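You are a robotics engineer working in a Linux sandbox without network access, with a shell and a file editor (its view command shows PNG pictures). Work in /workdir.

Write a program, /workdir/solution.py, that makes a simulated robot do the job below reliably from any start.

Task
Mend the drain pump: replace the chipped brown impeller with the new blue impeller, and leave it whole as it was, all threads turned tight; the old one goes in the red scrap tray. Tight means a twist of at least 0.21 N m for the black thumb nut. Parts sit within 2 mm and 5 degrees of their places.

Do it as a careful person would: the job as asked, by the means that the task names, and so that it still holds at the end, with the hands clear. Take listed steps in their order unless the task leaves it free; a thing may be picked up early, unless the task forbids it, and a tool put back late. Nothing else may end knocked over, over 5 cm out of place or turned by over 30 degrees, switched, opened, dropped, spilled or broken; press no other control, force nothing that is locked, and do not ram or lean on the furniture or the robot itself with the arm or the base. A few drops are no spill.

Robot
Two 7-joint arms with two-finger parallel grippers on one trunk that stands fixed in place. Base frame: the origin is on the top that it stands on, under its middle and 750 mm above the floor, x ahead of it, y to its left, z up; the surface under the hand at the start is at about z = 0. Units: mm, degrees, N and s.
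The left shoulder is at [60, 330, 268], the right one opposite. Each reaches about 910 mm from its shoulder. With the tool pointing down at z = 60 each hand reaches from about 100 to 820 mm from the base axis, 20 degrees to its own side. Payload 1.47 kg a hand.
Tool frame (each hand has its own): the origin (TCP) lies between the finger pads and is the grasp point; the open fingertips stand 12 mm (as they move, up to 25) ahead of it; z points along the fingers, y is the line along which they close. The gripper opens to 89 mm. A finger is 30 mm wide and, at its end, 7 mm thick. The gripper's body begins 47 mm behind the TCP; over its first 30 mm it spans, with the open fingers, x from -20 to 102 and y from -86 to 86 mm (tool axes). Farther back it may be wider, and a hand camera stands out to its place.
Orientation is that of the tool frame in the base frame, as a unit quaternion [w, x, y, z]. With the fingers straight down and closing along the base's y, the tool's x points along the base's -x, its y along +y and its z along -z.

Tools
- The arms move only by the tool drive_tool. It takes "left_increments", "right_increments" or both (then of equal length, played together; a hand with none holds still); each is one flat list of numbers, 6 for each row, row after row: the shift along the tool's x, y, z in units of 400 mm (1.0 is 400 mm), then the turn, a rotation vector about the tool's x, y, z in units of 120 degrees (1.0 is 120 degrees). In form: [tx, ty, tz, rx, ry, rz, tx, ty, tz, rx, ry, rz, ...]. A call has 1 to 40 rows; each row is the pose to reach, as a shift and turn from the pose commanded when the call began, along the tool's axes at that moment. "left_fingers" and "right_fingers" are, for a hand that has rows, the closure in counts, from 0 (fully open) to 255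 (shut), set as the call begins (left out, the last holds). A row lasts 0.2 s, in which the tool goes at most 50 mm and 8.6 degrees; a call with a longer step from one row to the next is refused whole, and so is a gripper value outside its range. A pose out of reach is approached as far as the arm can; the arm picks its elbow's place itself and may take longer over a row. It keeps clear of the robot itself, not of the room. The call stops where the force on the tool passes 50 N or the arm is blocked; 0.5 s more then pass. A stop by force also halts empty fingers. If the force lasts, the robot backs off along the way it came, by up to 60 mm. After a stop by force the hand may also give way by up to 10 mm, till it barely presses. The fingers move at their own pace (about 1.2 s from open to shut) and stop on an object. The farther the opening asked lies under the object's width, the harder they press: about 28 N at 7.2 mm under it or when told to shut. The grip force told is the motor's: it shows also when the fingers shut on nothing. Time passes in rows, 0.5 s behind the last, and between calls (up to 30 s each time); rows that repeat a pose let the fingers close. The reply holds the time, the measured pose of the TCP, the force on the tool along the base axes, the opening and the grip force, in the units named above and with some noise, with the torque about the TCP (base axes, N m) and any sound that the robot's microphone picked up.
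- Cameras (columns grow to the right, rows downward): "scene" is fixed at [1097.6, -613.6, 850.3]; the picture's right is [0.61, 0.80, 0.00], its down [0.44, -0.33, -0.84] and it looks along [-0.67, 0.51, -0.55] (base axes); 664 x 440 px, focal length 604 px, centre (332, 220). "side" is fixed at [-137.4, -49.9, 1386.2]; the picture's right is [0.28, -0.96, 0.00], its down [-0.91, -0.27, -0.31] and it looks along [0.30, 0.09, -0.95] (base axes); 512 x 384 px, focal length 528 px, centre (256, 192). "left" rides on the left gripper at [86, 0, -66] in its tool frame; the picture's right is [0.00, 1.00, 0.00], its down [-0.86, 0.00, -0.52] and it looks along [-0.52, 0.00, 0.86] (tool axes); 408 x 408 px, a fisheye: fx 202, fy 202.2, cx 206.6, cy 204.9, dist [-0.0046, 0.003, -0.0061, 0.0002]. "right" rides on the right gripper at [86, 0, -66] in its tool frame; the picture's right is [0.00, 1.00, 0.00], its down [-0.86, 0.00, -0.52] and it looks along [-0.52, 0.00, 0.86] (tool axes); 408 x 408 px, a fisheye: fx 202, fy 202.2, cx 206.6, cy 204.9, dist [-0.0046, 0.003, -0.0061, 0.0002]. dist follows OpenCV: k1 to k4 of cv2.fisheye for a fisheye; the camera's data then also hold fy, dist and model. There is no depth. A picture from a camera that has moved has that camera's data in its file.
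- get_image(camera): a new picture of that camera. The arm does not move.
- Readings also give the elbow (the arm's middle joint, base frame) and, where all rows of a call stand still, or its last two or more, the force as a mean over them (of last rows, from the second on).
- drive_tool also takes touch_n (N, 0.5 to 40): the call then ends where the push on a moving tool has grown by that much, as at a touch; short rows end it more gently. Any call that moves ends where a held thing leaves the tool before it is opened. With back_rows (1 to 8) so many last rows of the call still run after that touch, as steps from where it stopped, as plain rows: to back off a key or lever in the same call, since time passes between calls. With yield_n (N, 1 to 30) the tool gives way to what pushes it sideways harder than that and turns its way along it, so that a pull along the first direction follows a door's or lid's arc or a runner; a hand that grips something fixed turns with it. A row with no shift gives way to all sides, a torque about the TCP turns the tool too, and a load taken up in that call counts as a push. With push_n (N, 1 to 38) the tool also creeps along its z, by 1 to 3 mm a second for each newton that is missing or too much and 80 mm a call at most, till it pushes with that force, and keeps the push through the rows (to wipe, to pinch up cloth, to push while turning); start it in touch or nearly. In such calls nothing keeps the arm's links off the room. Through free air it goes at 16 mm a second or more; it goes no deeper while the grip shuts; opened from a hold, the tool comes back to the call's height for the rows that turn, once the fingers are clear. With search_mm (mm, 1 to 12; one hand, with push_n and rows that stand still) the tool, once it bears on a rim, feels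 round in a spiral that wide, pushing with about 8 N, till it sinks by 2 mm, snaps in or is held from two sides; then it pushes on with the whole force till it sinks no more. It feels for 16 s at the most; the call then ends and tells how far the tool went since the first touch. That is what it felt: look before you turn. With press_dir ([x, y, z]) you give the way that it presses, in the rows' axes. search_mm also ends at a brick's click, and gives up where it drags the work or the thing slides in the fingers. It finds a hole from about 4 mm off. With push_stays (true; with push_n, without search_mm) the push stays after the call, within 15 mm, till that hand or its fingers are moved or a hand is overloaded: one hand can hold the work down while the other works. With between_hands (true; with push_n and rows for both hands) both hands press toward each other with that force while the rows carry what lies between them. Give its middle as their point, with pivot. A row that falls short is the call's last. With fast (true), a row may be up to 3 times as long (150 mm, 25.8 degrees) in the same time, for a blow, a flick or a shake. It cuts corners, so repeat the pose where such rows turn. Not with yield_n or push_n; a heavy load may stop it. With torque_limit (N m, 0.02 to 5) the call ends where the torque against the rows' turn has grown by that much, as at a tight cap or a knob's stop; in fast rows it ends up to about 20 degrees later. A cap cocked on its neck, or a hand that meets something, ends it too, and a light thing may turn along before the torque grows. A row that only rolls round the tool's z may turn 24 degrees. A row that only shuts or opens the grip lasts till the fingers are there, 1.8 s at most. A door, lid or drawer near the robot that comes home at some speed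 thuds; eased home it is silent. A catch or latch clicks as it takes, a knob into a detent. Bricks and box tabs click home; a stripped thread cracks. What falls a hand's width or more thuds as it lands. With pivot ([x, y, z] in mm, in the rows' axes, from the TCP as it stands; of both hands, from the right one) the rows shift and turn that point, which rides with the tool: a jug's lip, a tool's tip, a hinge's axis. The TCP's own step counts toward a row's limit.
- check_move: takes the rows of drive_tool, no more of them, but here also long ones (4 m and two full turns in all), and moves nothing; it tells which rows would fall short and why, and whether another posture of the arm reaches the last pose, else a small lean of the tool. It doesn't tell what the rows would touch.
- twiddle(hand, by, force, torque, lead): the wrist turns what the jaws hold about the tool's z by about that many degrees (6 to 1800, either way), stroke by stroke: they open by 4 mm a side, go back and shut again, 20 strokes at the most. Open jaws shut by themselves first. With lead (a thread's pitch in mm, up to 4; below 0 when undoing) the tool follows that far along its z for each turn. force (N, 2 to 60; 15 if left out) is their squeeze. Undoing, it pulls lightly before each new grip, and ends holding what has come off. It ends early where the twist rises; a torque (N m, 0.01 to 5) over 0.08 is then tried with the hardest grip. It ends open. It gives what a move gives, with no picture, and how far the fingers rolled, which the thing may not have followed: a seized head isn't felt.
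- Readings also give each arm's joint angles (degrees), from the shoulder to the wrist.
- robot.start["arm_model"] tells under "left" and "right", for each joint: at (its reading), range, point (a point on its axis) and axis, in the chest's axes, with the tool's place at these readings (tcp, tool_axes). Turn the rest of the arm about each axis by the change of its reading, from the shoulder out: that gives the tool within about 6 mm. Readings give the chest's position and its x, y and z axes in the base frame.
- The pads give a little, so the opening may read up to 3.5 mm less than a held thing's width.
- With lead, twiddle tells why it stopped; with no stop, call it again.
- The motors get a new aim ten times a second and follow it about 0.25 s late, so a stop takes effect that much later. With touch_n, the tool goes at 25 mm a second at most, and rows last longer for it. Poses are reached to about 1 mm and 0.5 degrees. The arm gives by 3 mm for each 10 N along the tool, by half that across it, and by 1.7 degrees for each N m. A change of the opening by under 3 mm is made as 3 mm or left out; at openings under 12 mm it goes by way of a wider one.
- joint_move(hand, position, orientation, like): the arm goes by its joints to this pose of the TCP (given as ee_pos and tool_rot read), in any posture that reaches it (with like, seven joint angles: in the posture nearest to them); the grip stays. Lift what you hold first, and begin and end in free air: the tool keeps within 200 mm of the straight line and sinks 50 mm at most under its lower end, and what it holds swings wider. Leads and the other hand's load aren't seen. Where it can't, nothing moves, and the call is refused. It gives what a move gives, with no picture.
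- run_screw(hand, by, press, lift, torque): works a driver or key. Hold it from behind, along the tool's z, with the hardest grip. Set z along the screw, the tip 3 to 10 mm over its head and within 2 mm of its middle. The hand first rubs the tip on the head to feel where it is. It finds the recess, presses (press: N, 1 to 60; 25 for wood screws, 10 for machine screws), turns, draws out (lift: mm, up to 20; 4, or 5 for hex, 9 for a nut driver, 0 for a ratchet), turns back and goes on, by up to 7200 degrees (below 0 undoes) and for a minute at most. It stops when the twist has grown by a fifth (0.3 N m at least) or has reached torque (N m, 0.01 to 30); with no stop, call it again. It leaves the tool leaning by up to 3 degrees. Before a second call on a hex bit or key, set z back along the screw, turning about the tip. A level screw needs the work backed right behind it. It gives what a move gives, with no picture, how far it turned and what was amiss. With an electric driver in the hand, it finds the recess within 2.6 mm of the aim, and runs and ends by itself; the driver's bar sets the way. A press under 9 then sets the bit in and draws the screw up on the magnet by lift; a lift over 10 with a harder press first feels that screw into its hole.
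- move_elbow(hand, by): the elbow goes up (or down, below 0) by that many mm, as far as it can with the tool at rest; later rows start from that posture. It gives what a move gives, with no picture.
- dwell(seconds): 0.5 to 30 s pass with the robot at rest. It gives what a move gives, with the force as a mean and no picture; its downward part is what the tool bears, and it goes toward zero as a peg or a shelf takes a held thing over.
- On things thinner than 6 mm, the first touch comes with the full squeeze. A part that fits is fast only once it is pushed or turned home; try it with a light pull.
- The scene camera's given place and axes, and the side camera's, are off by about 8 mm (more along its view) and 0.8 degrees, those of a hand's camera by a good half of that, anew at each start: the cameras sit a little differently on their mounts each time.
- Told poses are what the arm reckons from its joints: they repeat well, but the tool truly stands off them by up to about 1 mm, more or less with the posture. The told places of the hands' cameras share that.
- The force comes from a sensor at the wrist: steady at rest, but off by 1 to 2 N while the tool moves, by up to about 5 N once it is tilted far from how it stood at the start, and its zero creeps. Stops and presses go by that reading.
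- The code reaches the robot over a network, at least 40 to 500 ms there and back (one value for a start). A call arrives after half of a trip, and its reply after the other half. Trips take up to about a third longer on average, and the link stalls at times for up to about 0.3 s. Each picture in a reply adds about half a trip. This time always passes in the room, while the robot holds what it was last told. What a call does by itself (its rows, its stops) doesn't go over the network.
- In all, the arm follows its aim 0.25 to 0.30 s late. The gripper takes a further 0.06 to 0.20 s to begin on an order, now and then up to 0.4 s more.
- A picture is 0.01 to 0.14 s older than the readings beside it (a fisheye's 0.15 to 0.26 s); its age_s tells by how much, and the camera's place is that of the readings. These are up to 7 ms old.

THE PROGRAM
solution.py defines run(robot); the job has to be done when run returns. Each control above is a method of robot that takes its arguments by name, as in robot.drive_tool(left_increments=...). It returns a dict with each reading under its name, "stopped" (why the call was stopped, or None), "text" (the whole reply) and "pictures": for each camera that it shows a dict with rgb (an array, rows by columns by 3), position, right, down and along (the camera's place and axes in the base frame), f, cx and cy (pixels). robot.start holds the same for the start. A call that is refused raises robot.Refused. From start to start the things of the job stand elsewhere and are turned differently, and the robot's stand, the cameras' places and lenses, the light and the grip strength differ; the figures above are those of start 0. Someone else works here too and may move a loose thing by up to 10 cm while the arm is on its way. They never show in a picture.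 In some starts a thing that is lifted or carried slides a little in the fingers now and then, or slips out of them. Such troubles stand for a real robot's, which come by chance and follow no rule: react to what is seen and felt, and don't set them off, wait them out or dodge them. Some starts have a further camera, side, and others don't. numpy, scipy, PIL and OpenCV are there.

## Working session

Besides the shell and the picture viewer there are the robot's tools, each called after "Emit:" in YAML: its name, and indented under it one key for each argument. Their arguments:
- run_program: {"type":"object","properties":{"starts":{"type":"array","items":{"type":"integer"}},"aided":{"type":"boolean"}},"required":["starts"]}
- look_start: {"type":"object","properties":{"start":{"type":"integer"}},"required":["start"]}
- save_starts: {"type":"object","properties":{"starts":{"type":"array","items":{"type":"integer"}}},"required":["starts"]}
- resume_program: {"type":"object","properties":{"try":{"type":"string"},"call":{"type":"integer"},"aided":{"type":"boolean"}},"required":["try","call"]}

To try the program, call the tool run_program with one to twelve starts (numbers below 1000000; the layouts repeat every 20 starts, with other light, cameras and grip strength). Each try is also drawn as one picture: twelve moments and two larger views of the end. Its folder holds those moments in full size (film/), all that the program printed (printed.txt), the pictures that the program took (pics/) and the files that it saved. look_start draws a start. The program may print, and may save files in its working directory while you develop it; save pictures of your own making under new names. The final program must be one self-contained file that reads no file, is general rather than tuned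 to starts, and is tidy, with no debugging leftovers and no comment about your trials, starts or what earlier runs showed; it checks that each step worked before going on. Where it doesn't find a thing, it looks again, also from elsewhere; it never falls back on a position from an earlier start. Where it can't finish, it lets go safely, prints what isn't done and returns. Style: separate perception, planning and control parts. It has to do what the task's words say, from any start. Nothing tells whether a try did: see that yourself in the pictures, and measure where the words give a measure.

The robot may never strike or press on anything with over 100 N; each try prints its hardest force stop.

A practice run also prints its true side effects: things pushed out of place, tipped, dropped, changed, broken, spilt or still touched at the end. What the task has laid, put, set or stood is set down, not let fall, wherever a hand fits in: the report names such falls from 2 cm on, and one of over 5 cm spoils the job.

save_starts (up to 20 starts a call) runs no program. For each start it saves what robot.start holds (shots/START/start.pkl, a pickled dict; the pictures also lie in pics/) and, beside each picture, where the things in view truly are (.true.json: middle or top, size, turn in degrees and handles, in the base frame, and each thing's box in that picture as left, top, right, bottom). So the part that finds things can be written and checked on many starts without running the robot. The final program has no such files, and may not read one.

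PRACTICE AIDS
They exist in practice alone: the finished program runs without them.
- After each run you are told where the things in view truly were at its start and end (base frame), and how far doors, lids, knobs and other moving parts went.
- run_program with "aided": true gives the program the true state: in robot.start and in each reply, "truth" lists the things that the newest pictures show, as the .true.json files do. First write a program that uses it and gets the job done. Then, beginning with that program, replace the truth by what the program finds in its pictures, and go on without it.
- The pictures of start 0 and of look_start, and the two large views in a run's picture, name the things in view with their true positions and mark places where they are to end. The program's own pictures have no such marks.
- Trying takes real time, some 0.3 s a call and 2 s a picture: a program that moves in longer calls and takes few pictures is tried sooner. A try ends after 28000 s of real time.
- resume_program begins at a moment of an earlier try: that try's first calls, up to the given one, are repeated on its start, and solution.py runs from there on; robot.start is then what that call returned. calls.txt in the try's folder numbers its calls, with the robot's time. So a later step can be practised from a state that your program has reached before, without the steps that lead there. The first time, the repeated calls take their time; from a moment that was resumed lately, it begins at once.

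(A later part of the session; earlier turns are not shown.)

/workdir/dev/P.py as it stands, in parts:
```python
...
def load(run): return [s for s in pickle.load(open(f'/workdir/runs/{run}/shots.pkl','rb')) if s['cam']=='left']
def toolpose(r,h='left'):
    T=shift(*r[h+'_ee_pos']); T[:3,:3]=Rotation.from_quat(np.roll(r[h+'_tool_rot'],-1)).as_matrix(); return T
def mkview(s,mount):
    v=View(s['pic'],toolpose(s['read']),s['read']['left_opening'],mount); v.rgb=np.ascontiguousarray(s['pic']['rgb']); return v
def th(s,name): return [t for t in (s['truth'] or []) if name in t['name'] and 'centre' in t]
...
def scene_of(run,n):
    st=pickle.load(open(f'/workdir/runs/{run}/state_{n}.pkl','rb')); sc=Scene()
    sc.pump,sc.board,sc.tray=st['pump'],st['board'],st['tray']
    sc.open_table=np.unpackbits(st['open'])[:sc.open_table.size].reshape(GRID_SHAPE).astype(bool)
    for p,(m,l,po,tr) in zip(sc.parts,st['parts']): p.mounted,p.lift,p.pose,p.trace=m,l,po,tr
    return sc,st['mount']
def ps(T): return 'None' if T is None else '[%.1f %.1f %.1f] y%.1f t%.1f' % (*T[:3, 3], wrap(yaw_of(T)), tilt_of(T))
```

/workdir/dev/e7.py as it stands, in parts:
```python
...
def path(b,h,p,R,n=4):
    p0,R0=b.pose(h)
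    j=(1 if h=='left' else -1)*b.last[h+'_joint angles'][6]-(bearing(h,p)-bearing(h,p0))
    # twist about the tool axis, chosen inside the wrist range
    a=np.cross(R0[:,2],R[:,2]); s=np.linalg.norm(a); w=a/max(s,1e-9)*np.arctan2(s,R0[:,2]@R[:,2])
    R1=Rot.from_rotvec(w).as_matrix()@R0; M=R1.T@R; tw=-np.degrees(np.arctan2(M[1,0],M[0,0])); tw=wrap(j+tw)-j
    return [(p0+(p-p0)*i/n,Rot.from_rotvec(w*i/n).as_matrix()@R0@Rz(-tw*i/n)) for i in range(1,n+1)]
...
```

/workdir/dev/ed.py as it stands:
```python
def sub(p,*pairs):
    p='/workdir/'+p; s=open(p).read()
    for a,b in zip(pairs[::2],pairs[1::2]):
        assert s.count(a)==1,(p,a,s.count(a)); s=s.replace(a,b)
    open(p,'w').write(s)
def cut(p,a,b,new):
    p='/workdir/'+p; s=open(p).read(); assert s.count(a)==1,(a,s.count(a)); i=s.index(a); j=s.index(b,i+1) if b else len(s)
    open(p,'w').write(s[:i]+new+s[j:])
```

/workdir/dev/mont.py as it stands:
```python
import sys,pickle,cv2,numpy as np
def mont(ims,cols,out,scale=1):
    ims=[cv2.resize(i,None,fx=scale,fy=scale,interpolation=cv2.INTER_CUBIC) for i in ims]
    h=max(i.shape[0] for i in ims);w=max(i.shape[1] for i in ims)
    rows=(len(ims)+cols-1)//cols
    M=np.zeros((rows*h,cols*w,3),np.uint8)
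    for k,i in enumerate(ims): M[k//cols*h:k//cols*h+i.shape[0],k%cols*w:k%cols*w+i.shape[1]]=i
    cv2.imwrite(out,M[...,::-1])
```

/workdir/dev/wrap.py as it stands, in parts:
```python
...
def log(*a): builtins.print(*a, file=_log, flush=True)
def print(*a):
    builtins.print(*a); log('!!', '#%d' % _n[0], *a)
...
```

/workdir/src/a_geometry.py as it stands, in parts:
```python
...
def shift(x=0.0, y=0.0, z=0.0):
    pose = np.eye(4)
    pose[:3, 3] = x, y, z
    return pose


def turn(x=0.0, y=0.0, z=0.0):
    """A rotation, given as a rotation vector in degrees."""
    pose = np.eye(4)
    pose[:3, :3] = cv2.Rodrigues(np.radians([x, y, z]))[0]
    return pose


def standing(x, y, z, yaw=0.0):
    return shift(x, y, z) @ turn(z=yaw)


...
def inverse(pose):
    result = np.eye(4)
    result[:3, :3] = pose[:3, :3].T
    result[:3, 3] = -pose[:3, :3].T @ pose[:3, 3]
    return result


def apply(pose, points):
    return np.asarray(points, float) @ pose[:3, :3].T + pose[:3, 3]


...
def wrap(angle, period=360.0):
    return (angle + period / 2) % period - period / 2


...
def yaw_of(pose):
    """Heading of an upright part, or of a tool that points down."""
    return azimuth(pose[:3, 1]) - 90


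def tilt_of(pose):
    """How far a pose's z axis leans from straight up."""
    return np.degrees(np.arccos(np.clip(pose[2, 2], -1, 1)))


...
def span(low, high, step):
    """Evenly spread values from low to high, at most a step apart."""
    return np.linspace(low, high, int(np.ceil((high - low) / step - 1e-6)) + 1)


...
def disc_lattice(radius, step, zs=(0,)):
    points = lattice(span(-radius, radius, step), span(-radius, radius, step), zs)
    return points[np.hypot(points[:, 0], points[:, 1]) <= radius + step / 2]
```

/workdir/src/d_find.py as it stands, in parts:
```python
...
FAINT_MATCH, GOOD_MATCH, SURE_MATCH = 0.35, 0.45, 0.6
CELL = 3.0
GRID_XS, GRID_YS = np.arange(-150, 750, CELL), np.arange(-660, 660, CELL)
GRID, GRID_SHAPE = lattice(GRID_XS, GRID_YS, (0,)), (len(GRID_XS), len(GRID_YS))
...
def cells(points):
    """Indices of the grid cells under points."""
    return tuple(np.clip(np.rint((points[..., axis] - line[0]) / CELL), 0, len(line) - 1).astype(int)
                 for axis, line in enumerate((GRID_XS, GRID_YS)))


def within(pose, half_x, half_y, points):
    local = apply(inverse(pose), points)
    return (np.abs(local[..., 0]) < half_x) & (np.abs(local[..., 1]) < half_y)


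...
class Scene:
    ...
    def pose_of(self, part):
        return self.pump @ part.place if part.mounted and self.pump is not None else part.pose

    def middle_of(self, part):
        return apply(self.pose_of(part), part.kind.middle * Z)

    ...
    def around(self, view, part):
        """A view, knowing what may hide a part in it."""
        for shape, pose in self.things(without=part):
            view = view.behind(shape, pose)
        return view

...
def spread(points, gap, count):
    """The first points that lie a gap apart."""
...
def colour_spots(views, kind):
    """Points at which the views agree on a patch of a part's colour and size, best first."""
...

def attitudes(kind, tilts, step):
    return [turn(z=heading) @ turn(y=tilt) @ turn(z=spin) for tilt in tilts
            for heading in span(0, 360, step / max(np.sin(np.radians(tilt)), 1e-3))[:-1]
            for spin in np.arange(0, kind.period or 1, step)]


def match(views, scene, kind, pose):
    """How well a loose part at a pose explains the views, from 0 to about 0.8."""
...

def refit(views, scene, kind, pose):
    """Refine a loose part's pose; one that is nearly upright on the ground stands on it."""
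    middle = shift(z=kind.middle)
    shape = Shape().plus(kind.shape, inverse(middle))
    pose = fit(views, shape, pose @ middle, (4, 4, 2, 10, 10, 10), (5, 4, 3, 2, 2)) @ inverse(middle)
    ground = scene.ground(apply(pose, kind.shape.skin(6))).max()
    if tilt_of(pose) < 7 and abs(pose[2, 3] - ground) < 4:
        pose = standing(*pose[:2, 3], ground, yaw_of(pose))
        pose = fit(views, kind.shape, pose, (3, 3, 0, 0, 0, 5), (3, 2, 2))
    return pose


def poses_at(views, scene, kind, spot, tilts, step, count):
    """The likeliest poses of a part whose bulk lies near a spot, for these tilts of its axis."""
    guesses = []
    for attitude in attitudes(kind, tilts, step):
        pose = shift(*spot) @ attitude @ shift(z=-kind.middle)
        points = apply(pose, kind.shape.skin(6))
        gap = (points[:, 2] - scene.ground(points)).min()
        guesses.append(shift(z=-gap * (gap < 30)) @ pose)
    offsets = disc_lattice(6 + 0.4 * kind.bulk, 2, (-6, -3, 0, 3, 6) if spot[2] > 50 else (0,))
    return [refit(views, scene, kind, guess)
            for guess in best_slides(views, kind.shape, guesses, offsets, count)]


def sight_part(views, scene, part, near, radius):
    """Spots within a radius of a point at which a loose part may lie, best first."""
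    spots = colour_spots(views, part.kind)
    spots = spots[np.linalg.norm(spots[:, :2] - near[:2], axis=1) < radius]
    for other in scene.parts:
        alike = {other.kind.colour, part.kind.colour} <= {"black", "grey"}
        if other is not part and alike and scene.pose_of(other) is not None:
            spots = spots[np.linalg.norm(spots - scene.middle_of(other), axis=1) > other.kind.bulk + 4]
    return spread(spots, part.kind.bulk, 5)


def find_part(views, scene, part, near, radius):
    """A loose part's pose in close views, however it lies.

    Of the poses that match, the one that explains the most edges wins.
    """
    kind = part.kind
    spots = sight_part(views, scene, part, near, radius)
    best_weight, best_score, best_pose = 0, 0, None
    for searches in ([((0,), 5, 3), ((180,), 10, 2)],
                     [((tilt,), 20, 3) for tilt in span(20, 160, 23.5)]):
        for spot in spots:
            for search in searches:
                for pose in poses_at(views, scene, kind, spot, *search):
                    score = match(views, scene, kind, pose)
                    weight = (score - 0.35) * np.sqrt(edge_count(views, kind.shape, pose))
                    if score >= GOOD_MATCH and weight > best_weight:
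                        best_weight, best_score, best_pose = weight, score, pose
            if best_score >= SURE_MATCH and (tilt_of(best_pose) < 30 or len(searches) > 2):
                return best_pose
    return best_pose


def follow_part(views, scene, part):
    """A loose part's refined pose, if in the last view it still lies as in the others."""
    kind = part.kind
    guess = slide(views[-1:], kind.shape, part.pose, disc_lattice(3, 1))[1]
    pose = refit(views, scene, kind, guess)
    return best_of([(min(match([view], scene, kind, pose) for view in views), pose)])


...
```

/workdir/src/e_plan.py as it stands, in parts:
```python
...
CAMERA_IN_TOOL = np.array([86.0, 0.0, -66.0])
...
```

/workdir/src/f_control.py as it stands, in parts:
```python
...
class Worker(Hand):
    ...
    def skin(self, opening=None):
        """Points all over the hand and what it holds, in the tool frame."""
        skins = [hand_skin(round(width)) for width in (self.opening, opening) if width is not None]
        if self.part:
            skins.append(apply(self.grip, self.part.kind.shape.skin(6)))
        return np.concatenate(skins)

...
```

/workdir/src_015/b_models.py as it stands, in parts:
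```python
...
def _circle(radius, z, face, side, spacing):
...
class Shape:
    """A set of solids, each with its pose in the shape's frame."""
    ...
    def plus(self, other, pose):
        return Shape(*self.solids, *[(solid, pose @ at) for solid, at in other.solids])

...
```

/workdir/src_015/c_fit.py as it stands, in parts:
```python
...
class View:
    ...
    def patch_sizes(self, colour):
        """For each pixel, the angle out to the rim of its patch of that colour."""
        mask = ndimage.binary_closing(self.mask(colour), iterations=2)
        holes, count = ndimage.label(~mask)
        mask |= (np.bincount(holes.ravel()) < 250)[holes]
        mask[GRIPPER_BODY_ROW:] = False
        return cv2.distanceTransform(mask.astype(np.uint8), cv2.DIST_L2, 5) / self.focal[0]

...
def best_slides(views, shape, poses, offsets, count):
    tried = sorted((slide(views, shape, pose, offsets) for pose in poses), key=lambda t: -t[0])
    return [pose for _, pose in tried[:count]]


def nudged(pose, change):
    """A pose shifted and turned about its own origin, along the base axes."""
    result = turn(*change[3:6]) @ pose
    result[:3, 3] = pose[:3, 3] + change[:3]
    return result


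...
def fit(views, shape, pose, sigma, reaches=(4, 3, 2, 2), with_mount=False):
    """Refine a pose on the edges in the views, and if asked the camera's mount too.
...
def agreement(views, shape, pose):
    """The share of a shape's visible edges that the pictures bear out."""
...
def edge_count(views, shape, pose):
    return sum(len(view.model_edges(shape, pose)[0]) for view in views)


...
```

View /workdir/v/m.png

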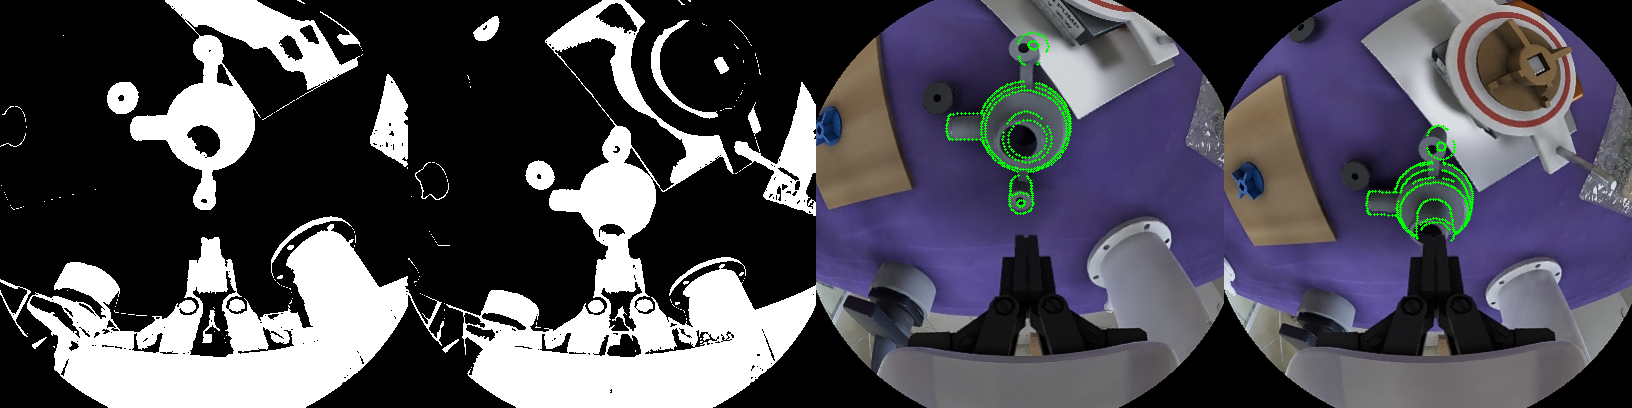

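```bash
cd /workdir; ls runs | tr '\n' ' '; cat > dev/mkcases.py <<'E'
from P import *
import re
cases=[]
for d in sorted(glob.glob('/workdir/runs/01[3-9]_*')+glob.glob('/workdir/runs/02*_*')):
    run=os.path.basename(d)
    if not os.path.exists(d+'/shots.pkl') or not os.path.exists(d+'/log.txt'): continue
    try: S=load(run)
    except Exception as e: print(run,e); continue
    pics=[];n=None;pump=None
    for l in open(d+'/log.txt'):
        m=re.match(r'== .* #(\d+)',l)
        if m: n=int(m.group(1))
        m=re.match(r'#\d+ pic(\d+)',l)
        if m: pics.append(int(m.group(1)))
        m=re.match(r'  \* find_part (thumb nut|cover|blue impeller|brown impeller)(.*)',l)
        if m and n is not None and os.path.exists(f'{d}/state_{n}.pkl'):
            s=[S[i] for i in pics[-2:]]
            name={'thumb nut':'nut','cover':'cover','blue impeller':'blue','brown impeller':'brown'}[m.group(1)]
            if s[0]['truth'] is None: continue
            cases.append(dict(run=run,n=n,pics=pics[-2:],name=name,old=m.group(2).strip(),shots=s))
print(len(cases))
pickle.dump(cases,open('/workdir/dev/cases.pkl','wb'))
from collections import Counter
print(Counter((c['name'],'None' if c['old'].startswith('None') else 'up' if ' t0.0' in c['old'] else 'tilt') for c in cases))
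print(cases[0]['shots'][0]['truth'])
E
cd dev && python3 mkcases.py
```

```text
002_start0 003_start0 004_start0 005_start1 005_start17 005_start7 005_start8 006_start8 007_start4 007_start8 008_start4 008_start7 008_start8 009_start0 009_start14 009_start22 009_start25 009_start4 009_start8 010_start0 010_start4 010_start8 011_start4 011_start8 012_start0 012_start1 012_start2 012_start3 012_start4 012_start5 013_start0 013_start14 013_start22 013_start25 013_start4 013_start8 014_start0 014_start14 014_start22 014_start25 014_start4 014_start8 015_start0 015_start1 015_start10 015_start11 015_start12 015_start2 015_start3 015_start5 015_start6 015_start7 015_start8 015_start9 016_start3 017_start0 017_start13 017_start15 017_start16 017_start18 017_start19 017_start24 017_start3 017_start34 017_start37 017_start8 017_start9 300
Counter({('nut', 'up'): 117, ('blue', 'up'): 61, ('cover', 'up'): 56, ('brown', 'up'): 32, ('brown', 'tilt'): 7, ('cover', 'None'): 7, ('nut', 'None'): 6, ('nut', 'tilt'): 5, ('blue', 'None'): 4, ('blue', 'tilt'): 3, ('brown', 'None'): 2})
[{'name': 'pump motor', 'centre': [260.0, -135.0, 59.0], 'size': [170.0, 120.0, 118.0], 'yaw': -94.0, 'tilt': 0, 'foot_top_z': [0.0, 118.0]}, {'name': 'new blue impeller', 'centre': [274.0, 43.0, 18.0], 'size': [46.0, 46.0, 19.0], 'yaw': 172.0, 'tilt': 0, 'foot_top_z': [8.0, 27.0]}, {'name': 'pump cover', 'centre': [246.0, -132.0, 98.0], 'size': [128.0, 93.0, 52.0], 'yaw': -94.0, 'tilt': 0, 'foot_top_z': [72.0, 124.0]}, {'name': 'black thumb nut', 'centre': [263.0, -78.0, 114.0], 'size': [28.0, 28.0, 17.0], 'yaw': -94.0, 'tilt': 0, 'foot_top_z': [106.0, 123.0]}, {'name': 'black thumb nut', 'centre': [256.0, -187.0, 114.0], 'size': [28.0, 28.0, 17.0], 'yaw': -94.0, 'tilt': 0, 'foot_top_z': [106.0, 123.0]}, {'name':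 'scrap', 'top': [259.0, 316.0, 4.0], 'size': [124.0, 104.0], 'yaw': -79.0}, {'name': 'pump parts board', 'centre': [258.0, 82.0, 4.0], 'size': [170.0, 190.0, 8.0], 'yaw': -78.0, 'tilt': 0, 'foot_top_z': [0.0, 8.0]}, {'name': 'red scrap tray', 'centre': [259.0, 316.0, 15.0], 'size': [130.0, 110.0, 30.0], 'yaw': -79.0, 'tilt': 0, 'foot_top_z': [0.0, 30.0]}, {'name': 'drain pump leaflet', 'centre': [560.0, 100.0, 133.0], 'size': [420.0, 193.0, 265.0], 'yaw': -90.0, 'tilt': 0, 'foot_top_z': [0.0, 265.0]}, {'name': 'bagged beige trousers', 'centre': [352.0, -523.0, 29.0], 'size': [278.0, 303.0, 22.0], 'yaw': -103.0, 'tilt': 0, 'foot_top_z': [18.0, 40.0]}, {'name': 'open laundry bag', 'centre': [365.0, -527.0, 21.0], 'corners': [[559.0, -386.0, 18.0], [215.0, -309.0, 2.0], [137.0, -660.0, 2.0], [481.0, -737.0, 17.0]], 'top_z': 48.0}, {'name': 'folded sarong', 'centre': [353.0, -524.0, 9.0], 'size': [281.0, 301.0, 18.0], 'yaw': -103.0, 'tilt': 0, 'foot_top_z': [0.0, 18.0]}]
```

```bash
cd /workdir; cp -r src src_017; cat dev/ed.py; cat > dev/edit18.py <<'E'
from ed import *
C='/workdir/src/c_fit.py'; D='/workdir/src/d_find.py'; F='/workdir/src/f_control.py'; G='/workdir/src/g_job.py'
sub(C,'''        holes, count = ndimage.label(~mask)
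        mask |= (np.bincount(holes.ravel()) < 250)[holes]''','''        holes, _ = ndimage.label(~mask)
        mask |= (np.bincount(holes.ravel()) < 900)[holes]''')
cut(D,'def refit(','def poses_at(','''def refit(views, scene, kind, pose):
    """Refine a loose part's pose; one that is nearly upright may stand flat on the ground."""
    middle = shift(z=kind.middle)
    shape = Shape().plus(kind.shape, inverse(middle))
    pose = fit(views, shape, pose @ middle, (4, 4, 2, 10, 10, 10), (5, 4, 3, 2, 2)) @ inverse(middle)
    ground = scene.ground(apply(pose, kind.shape.skin(6))).max()
    if tilt_of(pose) < 7 and abs(pose[2, 3] - ground) < 4:
        flat = standing(*pose[:2, 3], ground, yaw_of(pose))
        flat = fit(views, kind.shape, flat, (3, 3, 0, 0, 0, 5), (3, 2, 2))
        if agreement(views, kind.shape, flat) > 0.85 * agreement(views, kind.shape, pose):
            return flat
    return pose


def poses_near(views, scene, kind, pose):
    """Refits of a pose after the likeliest of the turns that a fit alone doesn't find."""
    middle = shift(z=kind.middle)
    spun = [pose @ turn(z=spin) for spin in np.arange(0, kind.period or 1, 4)]
    tipped = [nudged(pose @ middle, np.r_[0, 0, 0, tip]) @ inverse(middle) for tip in disc_lattice(10, 5)]
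    return [refit(views, scene, kind, guess) for guesses in (spun, tipped)
            for guess in best_slides(views, kind.shape, guesses, disc_lattice(4, 1, (-4, -2, 0, 2, 4)), 2)]


''')
cut(D,'def sight_part(','def follow_part(','''def sight_part(views, scene, part, near, radius):
    """Spots within a radius of a point at which a loose part may lie, best first.

    It lies on the pump or on open ground, which a printed picture of it doesn't.
    """
    spots = colour_spots(views, part.kind)
    spots = spots[np.linalg.norm(spots[:, :2] - near[:2], axis=1) < radius]
    rings = spots[:, None] + _circle(part.kind.bulk + 12, 0, Z, False, 6)[:, 0]
    on_ground = (spots[:, 2] < 55) & (scene.open_table[cells(rings)].mean(axis=1) > 0.35)
    spots = spots[on_ground | within(scene.pump, 95, 70, spots)]
    for other in scene.parts:
        alike = {other.kind.colour, part.kind.colour} <= {"black", "grey"}
        if other is not part and alike and scene.pose_of(other) is not None:
            spots = spots[np.linalg.norm(spots - scene.middle_of(other), axis=1) > other.kind.bulk + 4]
    return spread(spots, part.kind.bulk, 5)


def find_part(views, scene, part, near, radius):
    """A loose part's pose in close views, however it lies.

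    Of the poses that match, the one that explains the most edges wins.
    """
    kind = part.kind
    spots = sight_part(views, scene, part, near, radius)
    spots = spread([*spots, near], 10, 5) if spots else []

    def weight(pose):
        return (match(views, scene, kind, pose) - 0.3) * np.sqrt(edge_count(views, kind.shape, pose))

    def polished(pose):
        for _ in range(3):
            better = max(poses_near(views, scene, kind, pose), key=weight)
            if weight(better) < weight(pose) + 0.1:
                break
            pose = better
        return pose

    best = None
    for searches in (LEVEL_SEARCHES, LEANING_SEARCHES):
        for spot in spots:
            poses = [pose for search in searches for pose in poses_at(views, scene, kind, spot, *search)]
            pose = polished(max(poses, key=weight))
            if match(views, scene, kind, pose) >= GOOD_MATCH:
                best = pose if best is None else max(best, pose, key=weight)
            if best is not None and match(views, scene, kind, best) >= SURE_MATCH and (
                    tilt_of(best) < 30 or searches is LEANING_SEARCHES):
                return best
    return best


''')
sub(D,'''CELL = 3.0
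''','''# A search is a tilt of a part's axis, a step in its turn and how many poses are kept.
LEVEL_SEARCHES = [(0, 5, 3), (180, 10, 2)]
LEANING_SEARCHES = [(tilt, 20, 3) for tilt in span(12, 168, 22.5)]
CELL = 3.0
''')
sub(D,'''def attitudes(kind, tilts, step):
    return [turn(z=heading) @ turn(y=tilt) @ turn(z=spin) for tilt in tilts
''','''def attitudes(kind, tilt, step):
    return [turn(z=heading) @ turn(y=tilt) @ turn(z=spin)
''')
sub(D,'''def poses_at(views, scene, kind, spot, tilts, step, count):
    """The likeliest poses of a part whose bulk lies near a spot, for these tilts of its axis."""
    guesses = []
    for attitude in attitudes(kind, tilts, step):''','''def poses_at(views, scene, kind, spot, tilt, step, count):
    """The likeliest poses of a part whose bulk lies near a spot, for one tilt of its axis."""
    guesses = []
    for attitude in attitudes(kind, tilt, step):''')
E
cd dev; python3 edit18.py
cat > t22.py <<'E'
from P import *
import sys
from multiprocessing import Pool
cases=pickle.load(open('/workdir/dev/cases.pkl','rb'))
def truthpose_nut(t): return standing(*t['centre'][:2],t['foot_top_z'][0],t['yaw'])
def one(i):
    c=cases[i]; sc,mount=scene_of(c['run'],c['n'])
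    if sc.pump is None: return ''
    s=c['shots']; vs=[mkview(x,mount) for x in s]
    tool=toolpose(s[1]['read']); kindname=c['name']
    part={'nut':sc.nuts[0],'cover':sc.cover,'blue':sc.new,'brown':sc.old}[kindname]; kind=part.kind
    h=57+kind.bulk; back=CAMERA_IN_TOOL[0]-(h-CAMERA_IN_TOOL[2])*np.tan(np.radians(29))
    near=apply(tool,[back,0,h])
    T=[t for x in s for t in th(x,kindname) ]
    T.sort(key=lambda t:np.linalg.norm(np.array(t['centre'][:2])-near[:2]))
    if kindname=='nut':
        others=[t for t in T if np.linalg.norm(np.array(t['centre'])-T[0]['centre'])>10]
        sc.nuts[1].mounted=False; sc.nuts[1].pose=truthpose_nut(others[0]) if others else None
    part.mounted=False; part.pose=None
    vs=[sc.around(v,part) for v in vs]
    t0=time.process_time(); p=find_part(vs,sc,part,near,50); dt=time.process_time()-t0
    t=T[0] if T and np.linalg.norm(np.array(T[0]['centre'][:2])-near[:2])<60 else None
    msg=''
    if p is None: msg='MISS' if t else 'ok-none'
    elif t is None: msg='FALSE'
    else:
        sk=kind.shape.skin(); cen=apply(p,(sk.min(0)+sk.max(0))/2); e=np.linalg.norm(cen-t['centre']); et=abs(tilt_of(p)-t['tilt'])
        ey=abs(wrap(yaw_of(p)-t['yaw'],kind.period)) if kind.period and t['tilt']<20 else 0
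        msg='ok' if e<3 and et<4 and ey<3 else 'OFF e%.1f t%.1f y%.1f'%(e,et,ey)
    return '%d %s %s %s %s | new %s %s | truth %s | old %s %.1fs'%(i,msg,c['run'],c['pics'],kindname,ps(p),'' if p is None else '%.2f'%match(vs,sc,kind,p),None if t is None else (t['centre'],t['yaw'],t['tilt']),c['old'][:50],dt)
if __name__=='__main__':
    cv2.setNumThreads(1)
    idx=[int(a) for a in sys.argv[1:]] or range(len(cases))
    with Pool(2) as P: R=P.map(one,idx,chunksize=1)
    open('/workdir/dev/t22.out','w').write('\n'.join(R))
    for r in R:
        if r and (r.split()[1]!='ok' or ' t0.0 ' not in r.split('|')[1]): print(r)
    print(len(R))
E
OMP_NUM_THREADS=1 OPENBLAS_NUM_THREADS=1 timeout 570 python3 t22.py
```

```text
def sub(p,*pairs):
    p='/workdir/'+p; s=open(p).read()
    for a,b in zip(pairs[::2],pairs[1::2]):
        assert s.count(a)==1,(p,a,s.count(a)); s=s.replace(a,b)
    open(p,'w').write(s)
def cut(p,a,b,new):
    p='/workdir/'+p; s=open(p).read(); assert s.count(a)==1,(a,s.count(a)); i=s.index(a); j=s.index(b,i+1) if b else len(s)
    open(p,'w').write(s[:i]+new+s[j:])
15 ok-none 014_start0 [27, 28] brown | new None  | truth None | old None 0.0s 0.1s
16 FALSE 014_start0 [31, 32] brown | new [352.9 -228.2 20.1] y-62.4 t179.4 0.86 | truth None | old [352.9 -228.2 20.1] y-62.4 t179.4ag 0.89 0.79 4.5s 6.1s
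17 FALSE 014_start0 [35, 36] brown | new [352.9 -228.2 20.0] y-61.5 t179.3 0.85 | truth None | old [352.9 -228.2 20.0] y-61.5 t179.3ag 0.89 0.78 5.2s 6.1s
18 FALSE 014_start0 [39, 40] brown | new [352.8 -228.3 20.2] y117.1 t179.7 0.86 | truth None | old [352.8 -228.3 20.2] y117.1 t179.7ag 0.89 0.78 5.5s 6.1s
19 FALSE 014_start0 [43, 44] brown | new [352.7 -228.4 19.6] y118.8 t179.0 0.84 | truth None | old [352.7 -228.4 19.6] y118.8 t179.0ag 0.87 0.78 5.2s 6.1s
20 FALSE 014_start0 [47, 48] brown | new [352.8 -228.3 20.0] y118.1 t178.7 0.84 | truth None | old [352.8 -228.3 20.0] y118.1 t178.7ag 0.88 0.76 5.2s 6.2s
21 FALSE 014_start0 [51, 52] brown | new [352.7 -228.4 20.1] y-62.3 t179.7 0.86 | truth None | old [352.7 -228.4 20.1] y-62.3 t179.7ag 0.89 0.78 5.6s 6.1s
22 FALSE 014_start0 [55, 56] brown | new [352.5 -228.2 19.4] y116.6 t179.1 0.84 | truth None | old [352.5 -228.2 19.4] y116.6 t179.1ag 0.89 0.78 5.9s 6.1s
26 OFF e3.1 t0.0 y0.4 014_start14 [21, 22] cover | new [220.1 -179.3 0.0] y-49.4 t0.0 0.70 | truth ([208.0, -186.0, 26.0], -49.0, 0) | old [220.1 -179.3 0.0] y-49.4 t0.0ag 0.71 0.68 1.7s 2.1s
32 MISS 014_start22 [9, 10] blue | new None  | truth ([297.0, 91.0, 18.0], -138.0, 0) | old None 0.0s 0.1s
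45 OFF e3.7 t0.0 y0.5 014_start25 [21, 22] cover | new [457.5 -126.0 0.0] y-58.5 t0.0 0.69 | truth ([444.0, -131.0, 26.0], -58.0, 0) | old [457.5 -126.0 0.0] y-58.5 t0.0ag 0.71 0.65 1.6s 2.0s
48 OFF e3.6 t0.0 y0.4 014_start25 [37, 38] cover | new [457.5 -126.1 0.0] y-58.4 t0.0 0.69 | truth ([444.0, -131.0, 26.0], -58.0, 0) | old [457.5 -126.1 0.0] y-58.4 t0.0ag 0.71 0.65 1.6s 2.0s
54 OFF e3.3 t0.0 y0.1 014_start4 [21, 22] cover | new [390.6 -203.5 0.0] y-64.1 t0.0 0.74 | truth ([377.0, -207.0, 26.0], -64.0, 0) | old [390.6 -203.5 0.0] y-64.1 t0.0ag 0.77 0.68 1.7s 2.1s
57 OFF e3.4 t0.0 y0.1 014_start4 [37, 38] cover | new [390.8 -203.6 0.0] y-64.1 t0.0 0.74 | truth ([377.0, -207.0, 26.0], -64.0, 0) | old [390.8 -203.6 0.0] y-64.1 t0.0ag 0.77 0.69 1.7s 2.0s
64 ok-none 015_start0 [8, 9] blue | new None  | truth None | old None 0.0s 0.0s
78 ok-none 015_start10 [8, 9] blue | new None  | truth None | old None 0.0s 0.0s
91 OFF e3.9 t0.0 y0.4 015_start11 [21, 22] cover | new [441.7 -203.7 0.0] y-73.4 t0.0 0.73 | truth ([427.0, -204.0, 26.0], -73.0, 0) | old [441.7 -203.7 0.0] y-73.4 t0.0ag 0.75 0.70 1.8s 2.0s
94 OFF e4.0 t0.0 y0.4 015_start11 [37, 38] cover | new [441.9 -203.6 0.0] y-73.4 t0.0 0.72 | truth ([427.0, -204.0, 26.0], -73.0, 0) | old [441.9 -203.6 0.0] y-73.4 t0.0ag 0.74 0.69 1.9s 1.9s
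100 OFF e3.2 t0.0 y0.3 015_start12 [21, 22] cover | new [133.8 -162.5 0.0] y-71.3 t0.0 0.71 | truth ([120.0, -164.0, 26.0], -71.0, 0) | old [133.8 -162.5 0.0] y-71.3 t0.0ag 0.72 0.67 1.7s 2.0s
104 OFF e3.3 t0.0 y0.4 015_start12 [45, 46] cover | new [133.9 -162.4 0.0] y-71.4 t0.0 0.73 | truth ([120.0, -164.0, 26.0], -71.0, 0) | old [133.9 -162.4 0.0] y-71.4 t0.0ag 0.72 0.71 1.6s 2.0s
110 OFF e3.2 t0.0 y0.3 015_start2 [21, 22] cover | new [154.0 148.1 0.0] y-98.7 t0.0 0.75 | truth ([141.0, 153.0, 26.0], -99.0, 0) | old [154.0 148.1 0.0] y-98.7 t0.0ag 0.75 0.73 1.6s 2.0s
114 OFF e3.5 t0.0 y0.4 015_start2 [43, 44] cover | new [154.4 148.8 0.0] y-98.6 t0.0 0.76 | truth ([141.0, 153.0, 26.0], -99.0, 0) | old [154.4 148.8 0.0] y-98.6 t0.0ag 0.73 0.76 1.6s 2.0s
120 OFF e3.1 t0.0 y0.3 015_start3 [21, 22] cover | new [132.3 -154.0 0.0] y155.7 t0.0 0.73 | truth ([141.0, -143.0, 26.0], 156.0, 0) | old [132.3 -154.0 0.0] y155.7 t0.0ag 0.74 0.71 1.7s 2.0s
123 ok 015_start3 [53, 54] blue | new [304.9 -145.2 4.0] y90.0 t10.3 0.80 | truth ([304.0, -144.0, 14.0], -180.0, 11) | old [304.9 -145.2 4.1] y90.1 t10.4ag 0.83 0.75 0.6s 0.7s
128 OFF e3.1 t0.0 y0.5 015_start5 [21, 22] cover | new [427.5 -111.8 0.0] y-28.5 t0.0 0.76 | truth ([418.0, -122.0, 26.0], -29.0, 0) | old [427.5 -111.8 0.0] y-28.5 t0.0ag 0.79 0.71 1.7s 2.0s
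131 OFF e3.2 t0.0 y0.5 015_start5 [37, 38] cover | new [427.4 -111.6 0.0] y-28.5 t0.0 0.77 | truth ([418.0, -122.0, 26.0], -29.0, 0) | old [427.4 -111.6 0.0] y-28.5 t0.0ag 0.79 0.73 1.6s 2.0s
137 OFF e3.5 t0.0 y0.6 015_start6 [26, 27] cover | new [402.6 -216.7 0.0] y-78.4 t0.0 0.64 | truth ([389.0, -218.0, 26.0], -79.0, 0) | old [402.6 -216.7 0.0] y-78.4 t0.0ag 0.63 0.64 1.7s 2.0s
146 OFF e3.4 t0.0 y0.1 015_start7 [21, 22] cover | new [405.1 -240.7 0.0] y-66.9 t0.0 0.70 | truth ([391.0, -243.0, 26.0], -67.0, 0) | old [405.1 -240.7 0.0] y-66.9 t0.0ag 0.75 0.63 1.8s 2.0s
149 OFF e3.3 t0.0 y0.2 015_start7 [37, 38] cover | new [405.0 -240.8 0.0] y-66.8 t0.0 0.73 | truth ([391.0, -243.0, 26.0], -67.0, 0) | old [405.0 -240.8 0.0] y-66.8 t0.0ag 0.77 0.67 1.9s 2.0s
155 OFF e3.1 t0.0 y0.2 015_start8 [23, 24] cover | new [296.6 -255.7 0.0] y-142.8 t0.0 0.77 | truth ([291.0, -243.0, 26.0], -143.0, 0) | old [296.6 -255.7 0.0] y-142.8 t0.0ag 0.77 0.75 1.8s 2.1s
157 ok-none 015_start8 [36, 37] brown | new None  | truth None | old None 0.0s 0.1s
176 OFF e3.0 t0.0 y0.1 017_start0 [21, 22] cover | new [139.5 -135.9 0.0] y-87.1 t0.0 0.71 | truth ([126.0, -134.0, 26.0], -87.0, 0) | old [139.5 -135.9 0.0] y-87.1 t0.0ag 0.72 0.69 2.3s 2.1s
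180 OFF e3.2 t0.0 y0.1 017_start0 [45, 46] cover | new [146.8 -138.0 0.0] y-85.9 t0.0 0.69 | truth ([133.0, -136.0, 26.0], -86.0, 0) | old [146.8 -138.0 0.0] y-85.9 t0.0ag 0.66 0.72 2.3s 2.1s
182 ok-none 017_start0 [57, 58] nut | new None  | truth None | old None 0.1s 0.1s
184 FALSE 017_start0 [69, 70] nut | new [490.6 -32.6 15.3] y-175.2 t93.7 0.49 | truth None | old [490.6 -32.6 15.3] y-175.2 t93.7ag 0.43 0.49 9.2s 9.2s
185 FALSE 017_start0 [73, 74] nut | new [466.2 -10.8 17.6] y0.7 t105.5 0.53 | truth None | old [466.2 -10.8 17.6] y0.7 t105.5ag 0.51 0.49 11.6s 10.7s
186 ok-none 017_start0 [77, 78] nut | new None  | truth None | old None 9.1s 8.7s
187 ok 017_start0 [85, 86] nut | new [361.2 -56.5 17.4] y154.6 t178.1 0.65 | truth ([361.0, -57.0, 9.0], -35.0, 180) | old [361.2 -56.5 17.4] y154.6 t178.1ag 0.61 0.66 2.8s 2.6s
193 OFF e3.5 t0.0 y0.2 017_start13 [25, 26] cover | new [343.6 -268.0 0.0] y-164.8 t0.0 0.71 | truth ([342.0, -254.0, 26.0], -165.0, 0) | old [343.6 -268.0 0.0] y-164.8 t0.0ag 0.75 0.66 2.2s 2.0s
197 OFF e3.5 t0.0 y0.2 017_start13 [49, 50] cover | new [343.6 -267.9 0.0] y-164.8 t0.0 0.75 | truth ([342.0, -254.0, 26.0], -165.0, 0) | old [343.6 -267.9 0.0] y-164.8 t0.0ag 0.77 0.71 2.3s 2.0s
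203 OFF e3.5 t0.0 y0.0 017_start15 [21, 22] cover | new [175.0 101.6 0.0] y-103.0 t0.0 0.77 | truth ([162.0, 107.0, 26.0], -103.0, 0) | old [175.0 101.6 0.0] y-103.0 t0.0ag 0.77 0.76 2.3s 1.9s
206 OFF e3.6 t0.0 y0.1 017_start15 [37, 38] cover | new [175.1 101.7 0.0] y-103.1 t0.0 0.77 | truth ([162.0, 107.0, 26.0], -103.0, 0) | old [175.1 101.7 0.0] y-103.1 t0.0ag 0.76 0.76 2.1s 1.9s
221 OFF e3.5 t0.0 y0.3 017_start18 [21, 22] cover | new [181.5 -159.3 0.0] y-35.7 t0.0 0.72 | truth ([171.0, -169.0, 26.0], -36.0, 0) | old [181.5 -159.3 0.0] y-35.7 t0.0ag 0.75 0.68 2.3s 2.0s
224 OFF e3.5 t0.0 y0.3 017_start18 [37, 38] cover | new [181.6 -159.4 0.0] y-35.7 t0.0 0.72 | truth ([171.0, -169.0, 26.0], -36.0, 0) | old [181.6 -159.4 0.0] y-35.7 t0.0ag 0.73 0.69 2.3s 2.0s
226 ok 017_start18 [52, 53] nut | new [310.1 -2.9 1.1] y-4.0 t5.1 0.65 | truth ([310.0, -4.0, 9.0], -100.0, 7) | old [310.1 -2.9 1.1] y-4.0 t5.1ag 0.59 0.68 0.3s 0.3s
228 ok-none 017_start18 [67, 68] nut | new None  | truth None | old None 0.1s 0.1s
229 ok-none 017_start18 [71, 72] nut | new None  | truth None | old None 5.4s 4.7s
230 ok-none 017_start18 [73, 74] nut | new None  | truth None | old None 5.0s 4.9s
235 OFF e3.8 t0.0 y0.6 017_start19 [21, 22] cover | new [433.0 -219.6 0.0] y-104.6 t0.0 0.76 | truth ([420.0, -213.0, 26.0], -104.0, 0) | old [433.0 -219.6 0.0] y-104.6 t0.0ag 0.77 0.73 2.1s 2.1s
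238 ok-none 017_start19 [34, 35] blue | new None  | truth None | old None 0.0s 0.0s
240 OFF e3.8 t0.0 y0.6 017_start19 [46, 47] cover | new [433.0 -219.7 0.0] y-104.6 t0.0 0.73 | truth ([420.0, -213.0, 26.0], -104.0, 0) | old [433.0 -219.7 0.0] y-104.6 t0.0ag 0.75 0.69 2.2s 2.0s
246 OFF e3.3 t0.0 y0.3 017_start24 [21, 22] cover | new [390.4 -248.2 0.0] y-94.3 t0.0 0.72 | truth ([377.0, -244.0, 26.0], -94.0, 0) | old [390.4 -248.2 0.0] y-94.3 t0.0ag 0.74 0.68 2.4s 2.0s
249 OFF e3.1 t0.0 y0.2 017_start24 [37, 38] cover | new [390.3 -248.2 0.0] y-94.2 t0.0 0.73 | truth ([377.0, -244.0, 26.0], -94.0, 0) | old [390.3 -248.2 0.0] y-94.2 t0.0ag 0.74 0.70 2.1s 2.1s
251 ok-none 017_start24 [49, 50] nut | new None  | truth None | old None 0.1s 0.1s
257 MISS 017_start3 [25, 26] cover | new None  | truth ([220.0, -172.0, 29.0], 178.0, 8) | old None 22.7s 23.2s
258 MISS 017_start3 [31, 32] cover | new None  | truth ([220.0, -172.0, 29.0], 178.0, 8) | old None 22.8s 23.0s
259 MISS 017_start3 [37, 38] cover | new None  | truth ([220.0, -172.0, 29.0], 178.0, 8) | old None 23.6s 22.3s
260 MISS 017_start3 [43, 44] cover | new None  | truth ([220.0, -172.0, 29.0], 178.0, 8) | old None 23.7s 22.6s
261 MISS 017_start3 [49, 50] cover | new None  | truth ([220.0, -172.0, 29.0], 178.0, 8) | old None 21.4s 23.3s
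262 MISS 017_start3 [55, 56] cover | new None  | truth ([220.0, -172.0, 29.0], 178.0, 8) | old None 23.6s 22.9s
263 MISS 017_start3 [61, 62] cover | new None  | truth ([220.0, -172.0, 29.0], 178.0, 8) | old None 23.5s 22.5s
273 ok 017_start37 [11, 12] blue | new [210.7 70.0 7.4] y71.7 t17.0 0.75 | truth ([208.0, 70.0, 16.0], 162.0, 19) | old [210.7 70.0 7.4] y71.7 t17.0ag 0.72 0.76 0.8s 0.7s
276 OFF e3.9 t0.0 y0.5 017_start37 [24, 25] cover | new [259.2 -270.8 0.0] y-53.5 t0.0 0.73 | truth ([246.0, -277.0, 26.0], -53.0, 0) | old [259.2 -270.8 0.0] y-53.5 t0.0ag 0.73 0.72 2.1s 2.0s
278 ok 017_start37 [32, 33] blue | new [210.9 70.1 7.5] y72.3 t18.0 0.80 | truth ([208.0, 70.0, 16.0], 162.0, 19) | old [210.9 70.1 7.5] y72.3 t18.0ag 0.78 0.79 0.7s 0.7s
279 OFF e4.0 t0.0 y0.5 017_start37 [40, 41] cover | new [259.4 -270.8 0.0] y-53.5 t0.0 0.75 | truth ([246.0, -277.0, 26.0], -53.0, 0) | old [259.4 -270.8 0.0] y-53.5 t0.0ag 0.76 0.72 2.2s 2.0s
289 OFF e1.7 t7.5 y0.0 017_start8 [46, 47] nut | new [265.0 -45.9 -0.3] y3.4 t7.5 0.58 | truth ([267.0, -46.0, 9.0], -45.0, 0) | old [265.0 -45.9 -0.3] y3.4 t7.5ag 0.57 0.57 2.4s 2.4s
300Traceback (most recent call last):
  File "/workdir/dev/edit18.py", line 3, in <module>
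    sub(C,'''        holes, count = ndimage.label(~mask)
    ~~~^^^^^^^^^^^^^^^^^^^^^^^^^^^^^^^^^^^^^^^^^^^^^^^^^
            mask |= (np.bincount(holes.ravel()) < 250)[holes]''','''        holes, _ = ndimage.label(~mask)
            ^^^^^^^^^^^^^^^^^^^^^^^^^^^^^^^^^^^^^^^^^^^^^^^^^^^^^^^^^^^^^^^^^^^^^^^^^^^^^^^^^^^^^^^^^^^^^^^
            mask |= (np.bincount(holes.ravel()) < 900)[holes]''')
            ^^^^^^^^^^^^^^^^^^^^^^^^^^^^^^^^^^^^^^^^^^^^^^^^^^^^^
  File "/workdir/dev/ed.py", line 2, in sub
    p='/workdir/'+p; s=open(p).read()
                       ~~~~^^^
FileNotFoundError: [Errno 2] No such file or directory: '/workdir//workdir/src/c_fit.py'
```

```bash
cd /workdir/dev; cp t22.out t22.base; sed -i "s#'/workdir/src/#'src/#g" edit18.py; python3 edit18.py && sed -i "s/msg='ok' if e<3 and/msg='ok' if e<(5 if kindname=='cover' else 3) and/; s/| old %s %.1fs'%(i,msg,c\['run'\],c\['pics'\],kindname/| old %s %.1fs'%(i,msg,c['run'],c['pics'],kindname/" t22.py; OMP_NUM_THREADS=1 OPENBLAS_NUM_THREADS=1 timeout 575 python3 t22.py | cut -c1-200
```

```text
15 ok-none 014_start0 [27, 28] brown | new None  | truth None | old None 0.0s 0.0s
16 FALSE 014_start0 [31, 32] brown | new [352.9 -228.2 20.1] y-62.5 t179.3 0.86 | truth None | old [352.9 -228.2 20.1] y-62.4 t179.4ag 0.89 0.79 4.5s 8.8s
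17 FALSE 014_start0 [35, 36] brown | new [352.9 -228.2 20.0] y-61.5 t179.3 0.85 | truth None | old [352.9 -228.2 20.0] y-61.5 t179.3ag 0.89 0.78 5.2s 7.4s
18 FALSE 014_start0 [39, 40] brown | new [352.7 -228.2 20.1] y-62.3 t180.0 0.86 | truth None | old [352.8 -228.3 20.2] y117.1 t179.7ag 0.89 0.78 5.5s 8.3s
19 FALSE 014_start0 [43, 44] brown | new [352.7 -228.5 19.8] y118.9 t179.1 0.84 | truth None | old [352.7 -228.4 19.6] y118.8 t179.0ag 0.87 0.78 5.2s 7.6s
20 FALSE 014_start0 [47, 48] brown | new [352.8 -228.3 20.0] y118.3 t178.8 0.84 | truth None | old [352.8 -228.3 20.0] y118.1 t178.7ag 0.88 0.76 5.2s 7.8s
21 FALSE 014_start0 [51, 52] brown | new [352.7 -228.4 20.2] y117.8 t179.4 0.86 | truth None | old [352.7 -228.4 20.1] y-62.3 t179.7ag 0.89 0.78 5.6s 8.0s
22 FALSE 014_start0 [55, 56] brown | new [352.5 -228.2 19.2] y-153.3 t178.9 0.85 | truth None | old [352.5 -228.2 19.4] y116.6 t179.1ag 0.89 0.78 5.9s 9.8s
32 MISS 014_start22 [9, 10] blue | new None  | truth ([297.0, 91.0, 18.0], -138.0, 0) | old None 0.0s 0.1s
64 ok-none 015_start0 [8, 9] blue | new None  | truth None | old None 0.0s 0.0s
78 ok-none 015_start10 [8, 9] blue | new None  | truth None | old None 0.0s 0.0s
123 ok 015_start3 [53, 54] blue | new [304.9 -145.2 4.0] y90.0 t10.3 0.80 | truth ([304.0, -144.0, 14.0], -180.0, 11) | old [304.9 -145.2 4.1] y90.1 t10.4ag 0.83 0.75 0.6s 1.5s
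137 ok 015_start6 [26, 27] cover | new [401.9 -216.7 -1.7] y-78.5 t0.7 0.73 | truth ([389.0, -218.0, 26.0], -79.0, 0) | old [402.6 -216.7 0.0] y-78.4 t0.0ag 0.63 0.64 1.7s 4.1s
144 OFF e1.5 t13.3 y0.0 015_start7 [13, 14] nut | new [297.1 -103.8 2.1] y-3.8 t13.3 0.57 | truth ([300.0, -105.0, 9.0], -75.0, 0) | old [299.7 -104.8 0.0] y-52.0 t0.0ag 0.57 0.51 2.0s 4.1s
157 ok-none 015_start8 [36, 37] brown | new None  | truth None | old None 0.0s 0.0s
182 ok-none 017_start0 [57, 58] nut | new None  | truth None | old None 0.1s 0.1s
184 ok-none 017_start0 [69, 70] nut | new None  | truth None | old [490.6 -32.6 15.3] y-175.2 t93.7ag 0.43 0.49 9.2s 0.1s
185 ok-none 017_start0 [73, 74] nut | new None  | truth None | old [466.2 -10.8 17.6] y0.7 t105.5ag 0.51 0.49 11.6s 0.1s
186 ok-none 017_start0 [77, 78] nut | new None  | truth None | old None 9.1s 0.1s
187 ok 017_start0 [85, 86] nut | new [361.1 -56.4 17.3] y-89.6 t177.7 0.65 | truth ([361.0, -57.0, 9.0], -35.0, 180) | old [361.2 -56.5 17.4] y154.6 t178.1ag 0.61 0.66 2.8s 3.5s
226 ok 017_start18 [52, 53] nut | new [309.7 -2.6 0.7] y-6.9 t6.6 0.66 | truth ([310.0, -4.0, 9.0], -100.0, 7) | old [310.1 -2.9 1.1] y-4.0 t5.1ag 0.59 0.68 0.3s 1.2s
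228 ok-none 017_start18 [67, 68] nut | new None  | truth None | old None 0.1s 0.1s
229 ok-none 017_start18 [71, 72] nut | new None  | truth None | old None 5.4s 0.1s
230 ok-none 017_start18 [73, 74] nut | new None  | truth None | old None 5.0s 0.1s
238 ok-none 017_start19 [34, 35] blue | new None  | truth None | old None 0.0s 0.0s
251 ok-none 017_start24 [49, 50] nut | new None  | truth None | old None 0.1s 0.1s
257 ok 017_start3 [25, 26] cover | new [218.1 -188.6 4.5] y177.9 t7.4 0.70 | truth ([220.0, -172.0, 29.0], 178.0, 8) | old None 22.7s 3.8s
258 ok 017_start3 [31, 32] cover | new [218.2 -188.5 4.4] y177.9 t7.4 0.73 | truth ([220.0, -172.0, 29.0], 178.0, 8) | old None 22.8s 5.8s
259 ok 017_start3 [37, 38] cover | new [218.1 -188.5 4.3] y177.9 t7.4 0.73 | truth ([220.0, -172.0, 29.0], 178.0, 8) | old None 23.6s 5.5s
260 ok 017_start3 [43, 44] cover | new [218.1 -188.5 4.1] y177.9 t7.3 0.73 | truth ([220.0, -172.0, 29.0], 178.0, 8) | old None 23.7s 5.7s
261 ok 017_start3 [49, 50] cover | new [218.1 -188.5 4.5] y178.0 t7.4 0.72 | truth ([220.0, -172.0, 29.0], 178.0, 8) | old None 21.4s 5.9s
262 ok 017_start3 [55, 56] cover | new [217.9 -188.5 4.3] y178.0 t7.4 0.72 | truth ([220.0, -172.0, 29.0], 178.0, 8) | old None 23.6s 4.0s
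263 ok 017_start3 [61, 62] cover | new [218.2 -188.7 4.6] y178.0 t7.4 0.72 | truth ([220.0, -172.0, 29.0], 178.0, 8) | old None 23.5s 4.0s
273 ok 017_start37 [11, 12] blue | new [210.8 70.1 7.5] y72.1 t18.0 0.77 | truth ([208.0, 70.0, 16.0], 162.0, 19) | old [210.7 70.0 7.4] y71.7 t17.0ag 0.72 0.76 0.8s 2.3s
278 ok 017_start37 [32, 33] blue | new [210.9 70.1 7.5] y72.3 t18.0 0.80 | truth ([208.0, 70.0, 16.0], 162.0, 19) | old [210.9 70.1 7.5] y72.3 t18.0ag 0.78 0.79 0.7s 1.5s
289 OFF e1.6 t11.1 y0.0 017_start8 [46, 47] nut | new [264.4 -46.4 0.1] y5.1 t11.1 0.59 | truth ([267.0, -46.0, 9.0], -45.0, 0) | old [265.0 -45.9 -0.3] y3.4 t7.5ag 0.57 0.57 2.4s 3.9s
298 OFF e2.6 t8.3 y0.0 017_start9 [44, 45] nut | new [410.6 -42.5 -0.7] y2.2 t8.3 0.65 | truth ([412.0, -45.0, 9.0], 169.0, 0) | old [411.4 -44.4 0.0] y3.9 t0.0ag 0.64 0.59 0.3s 1.4s
300
```

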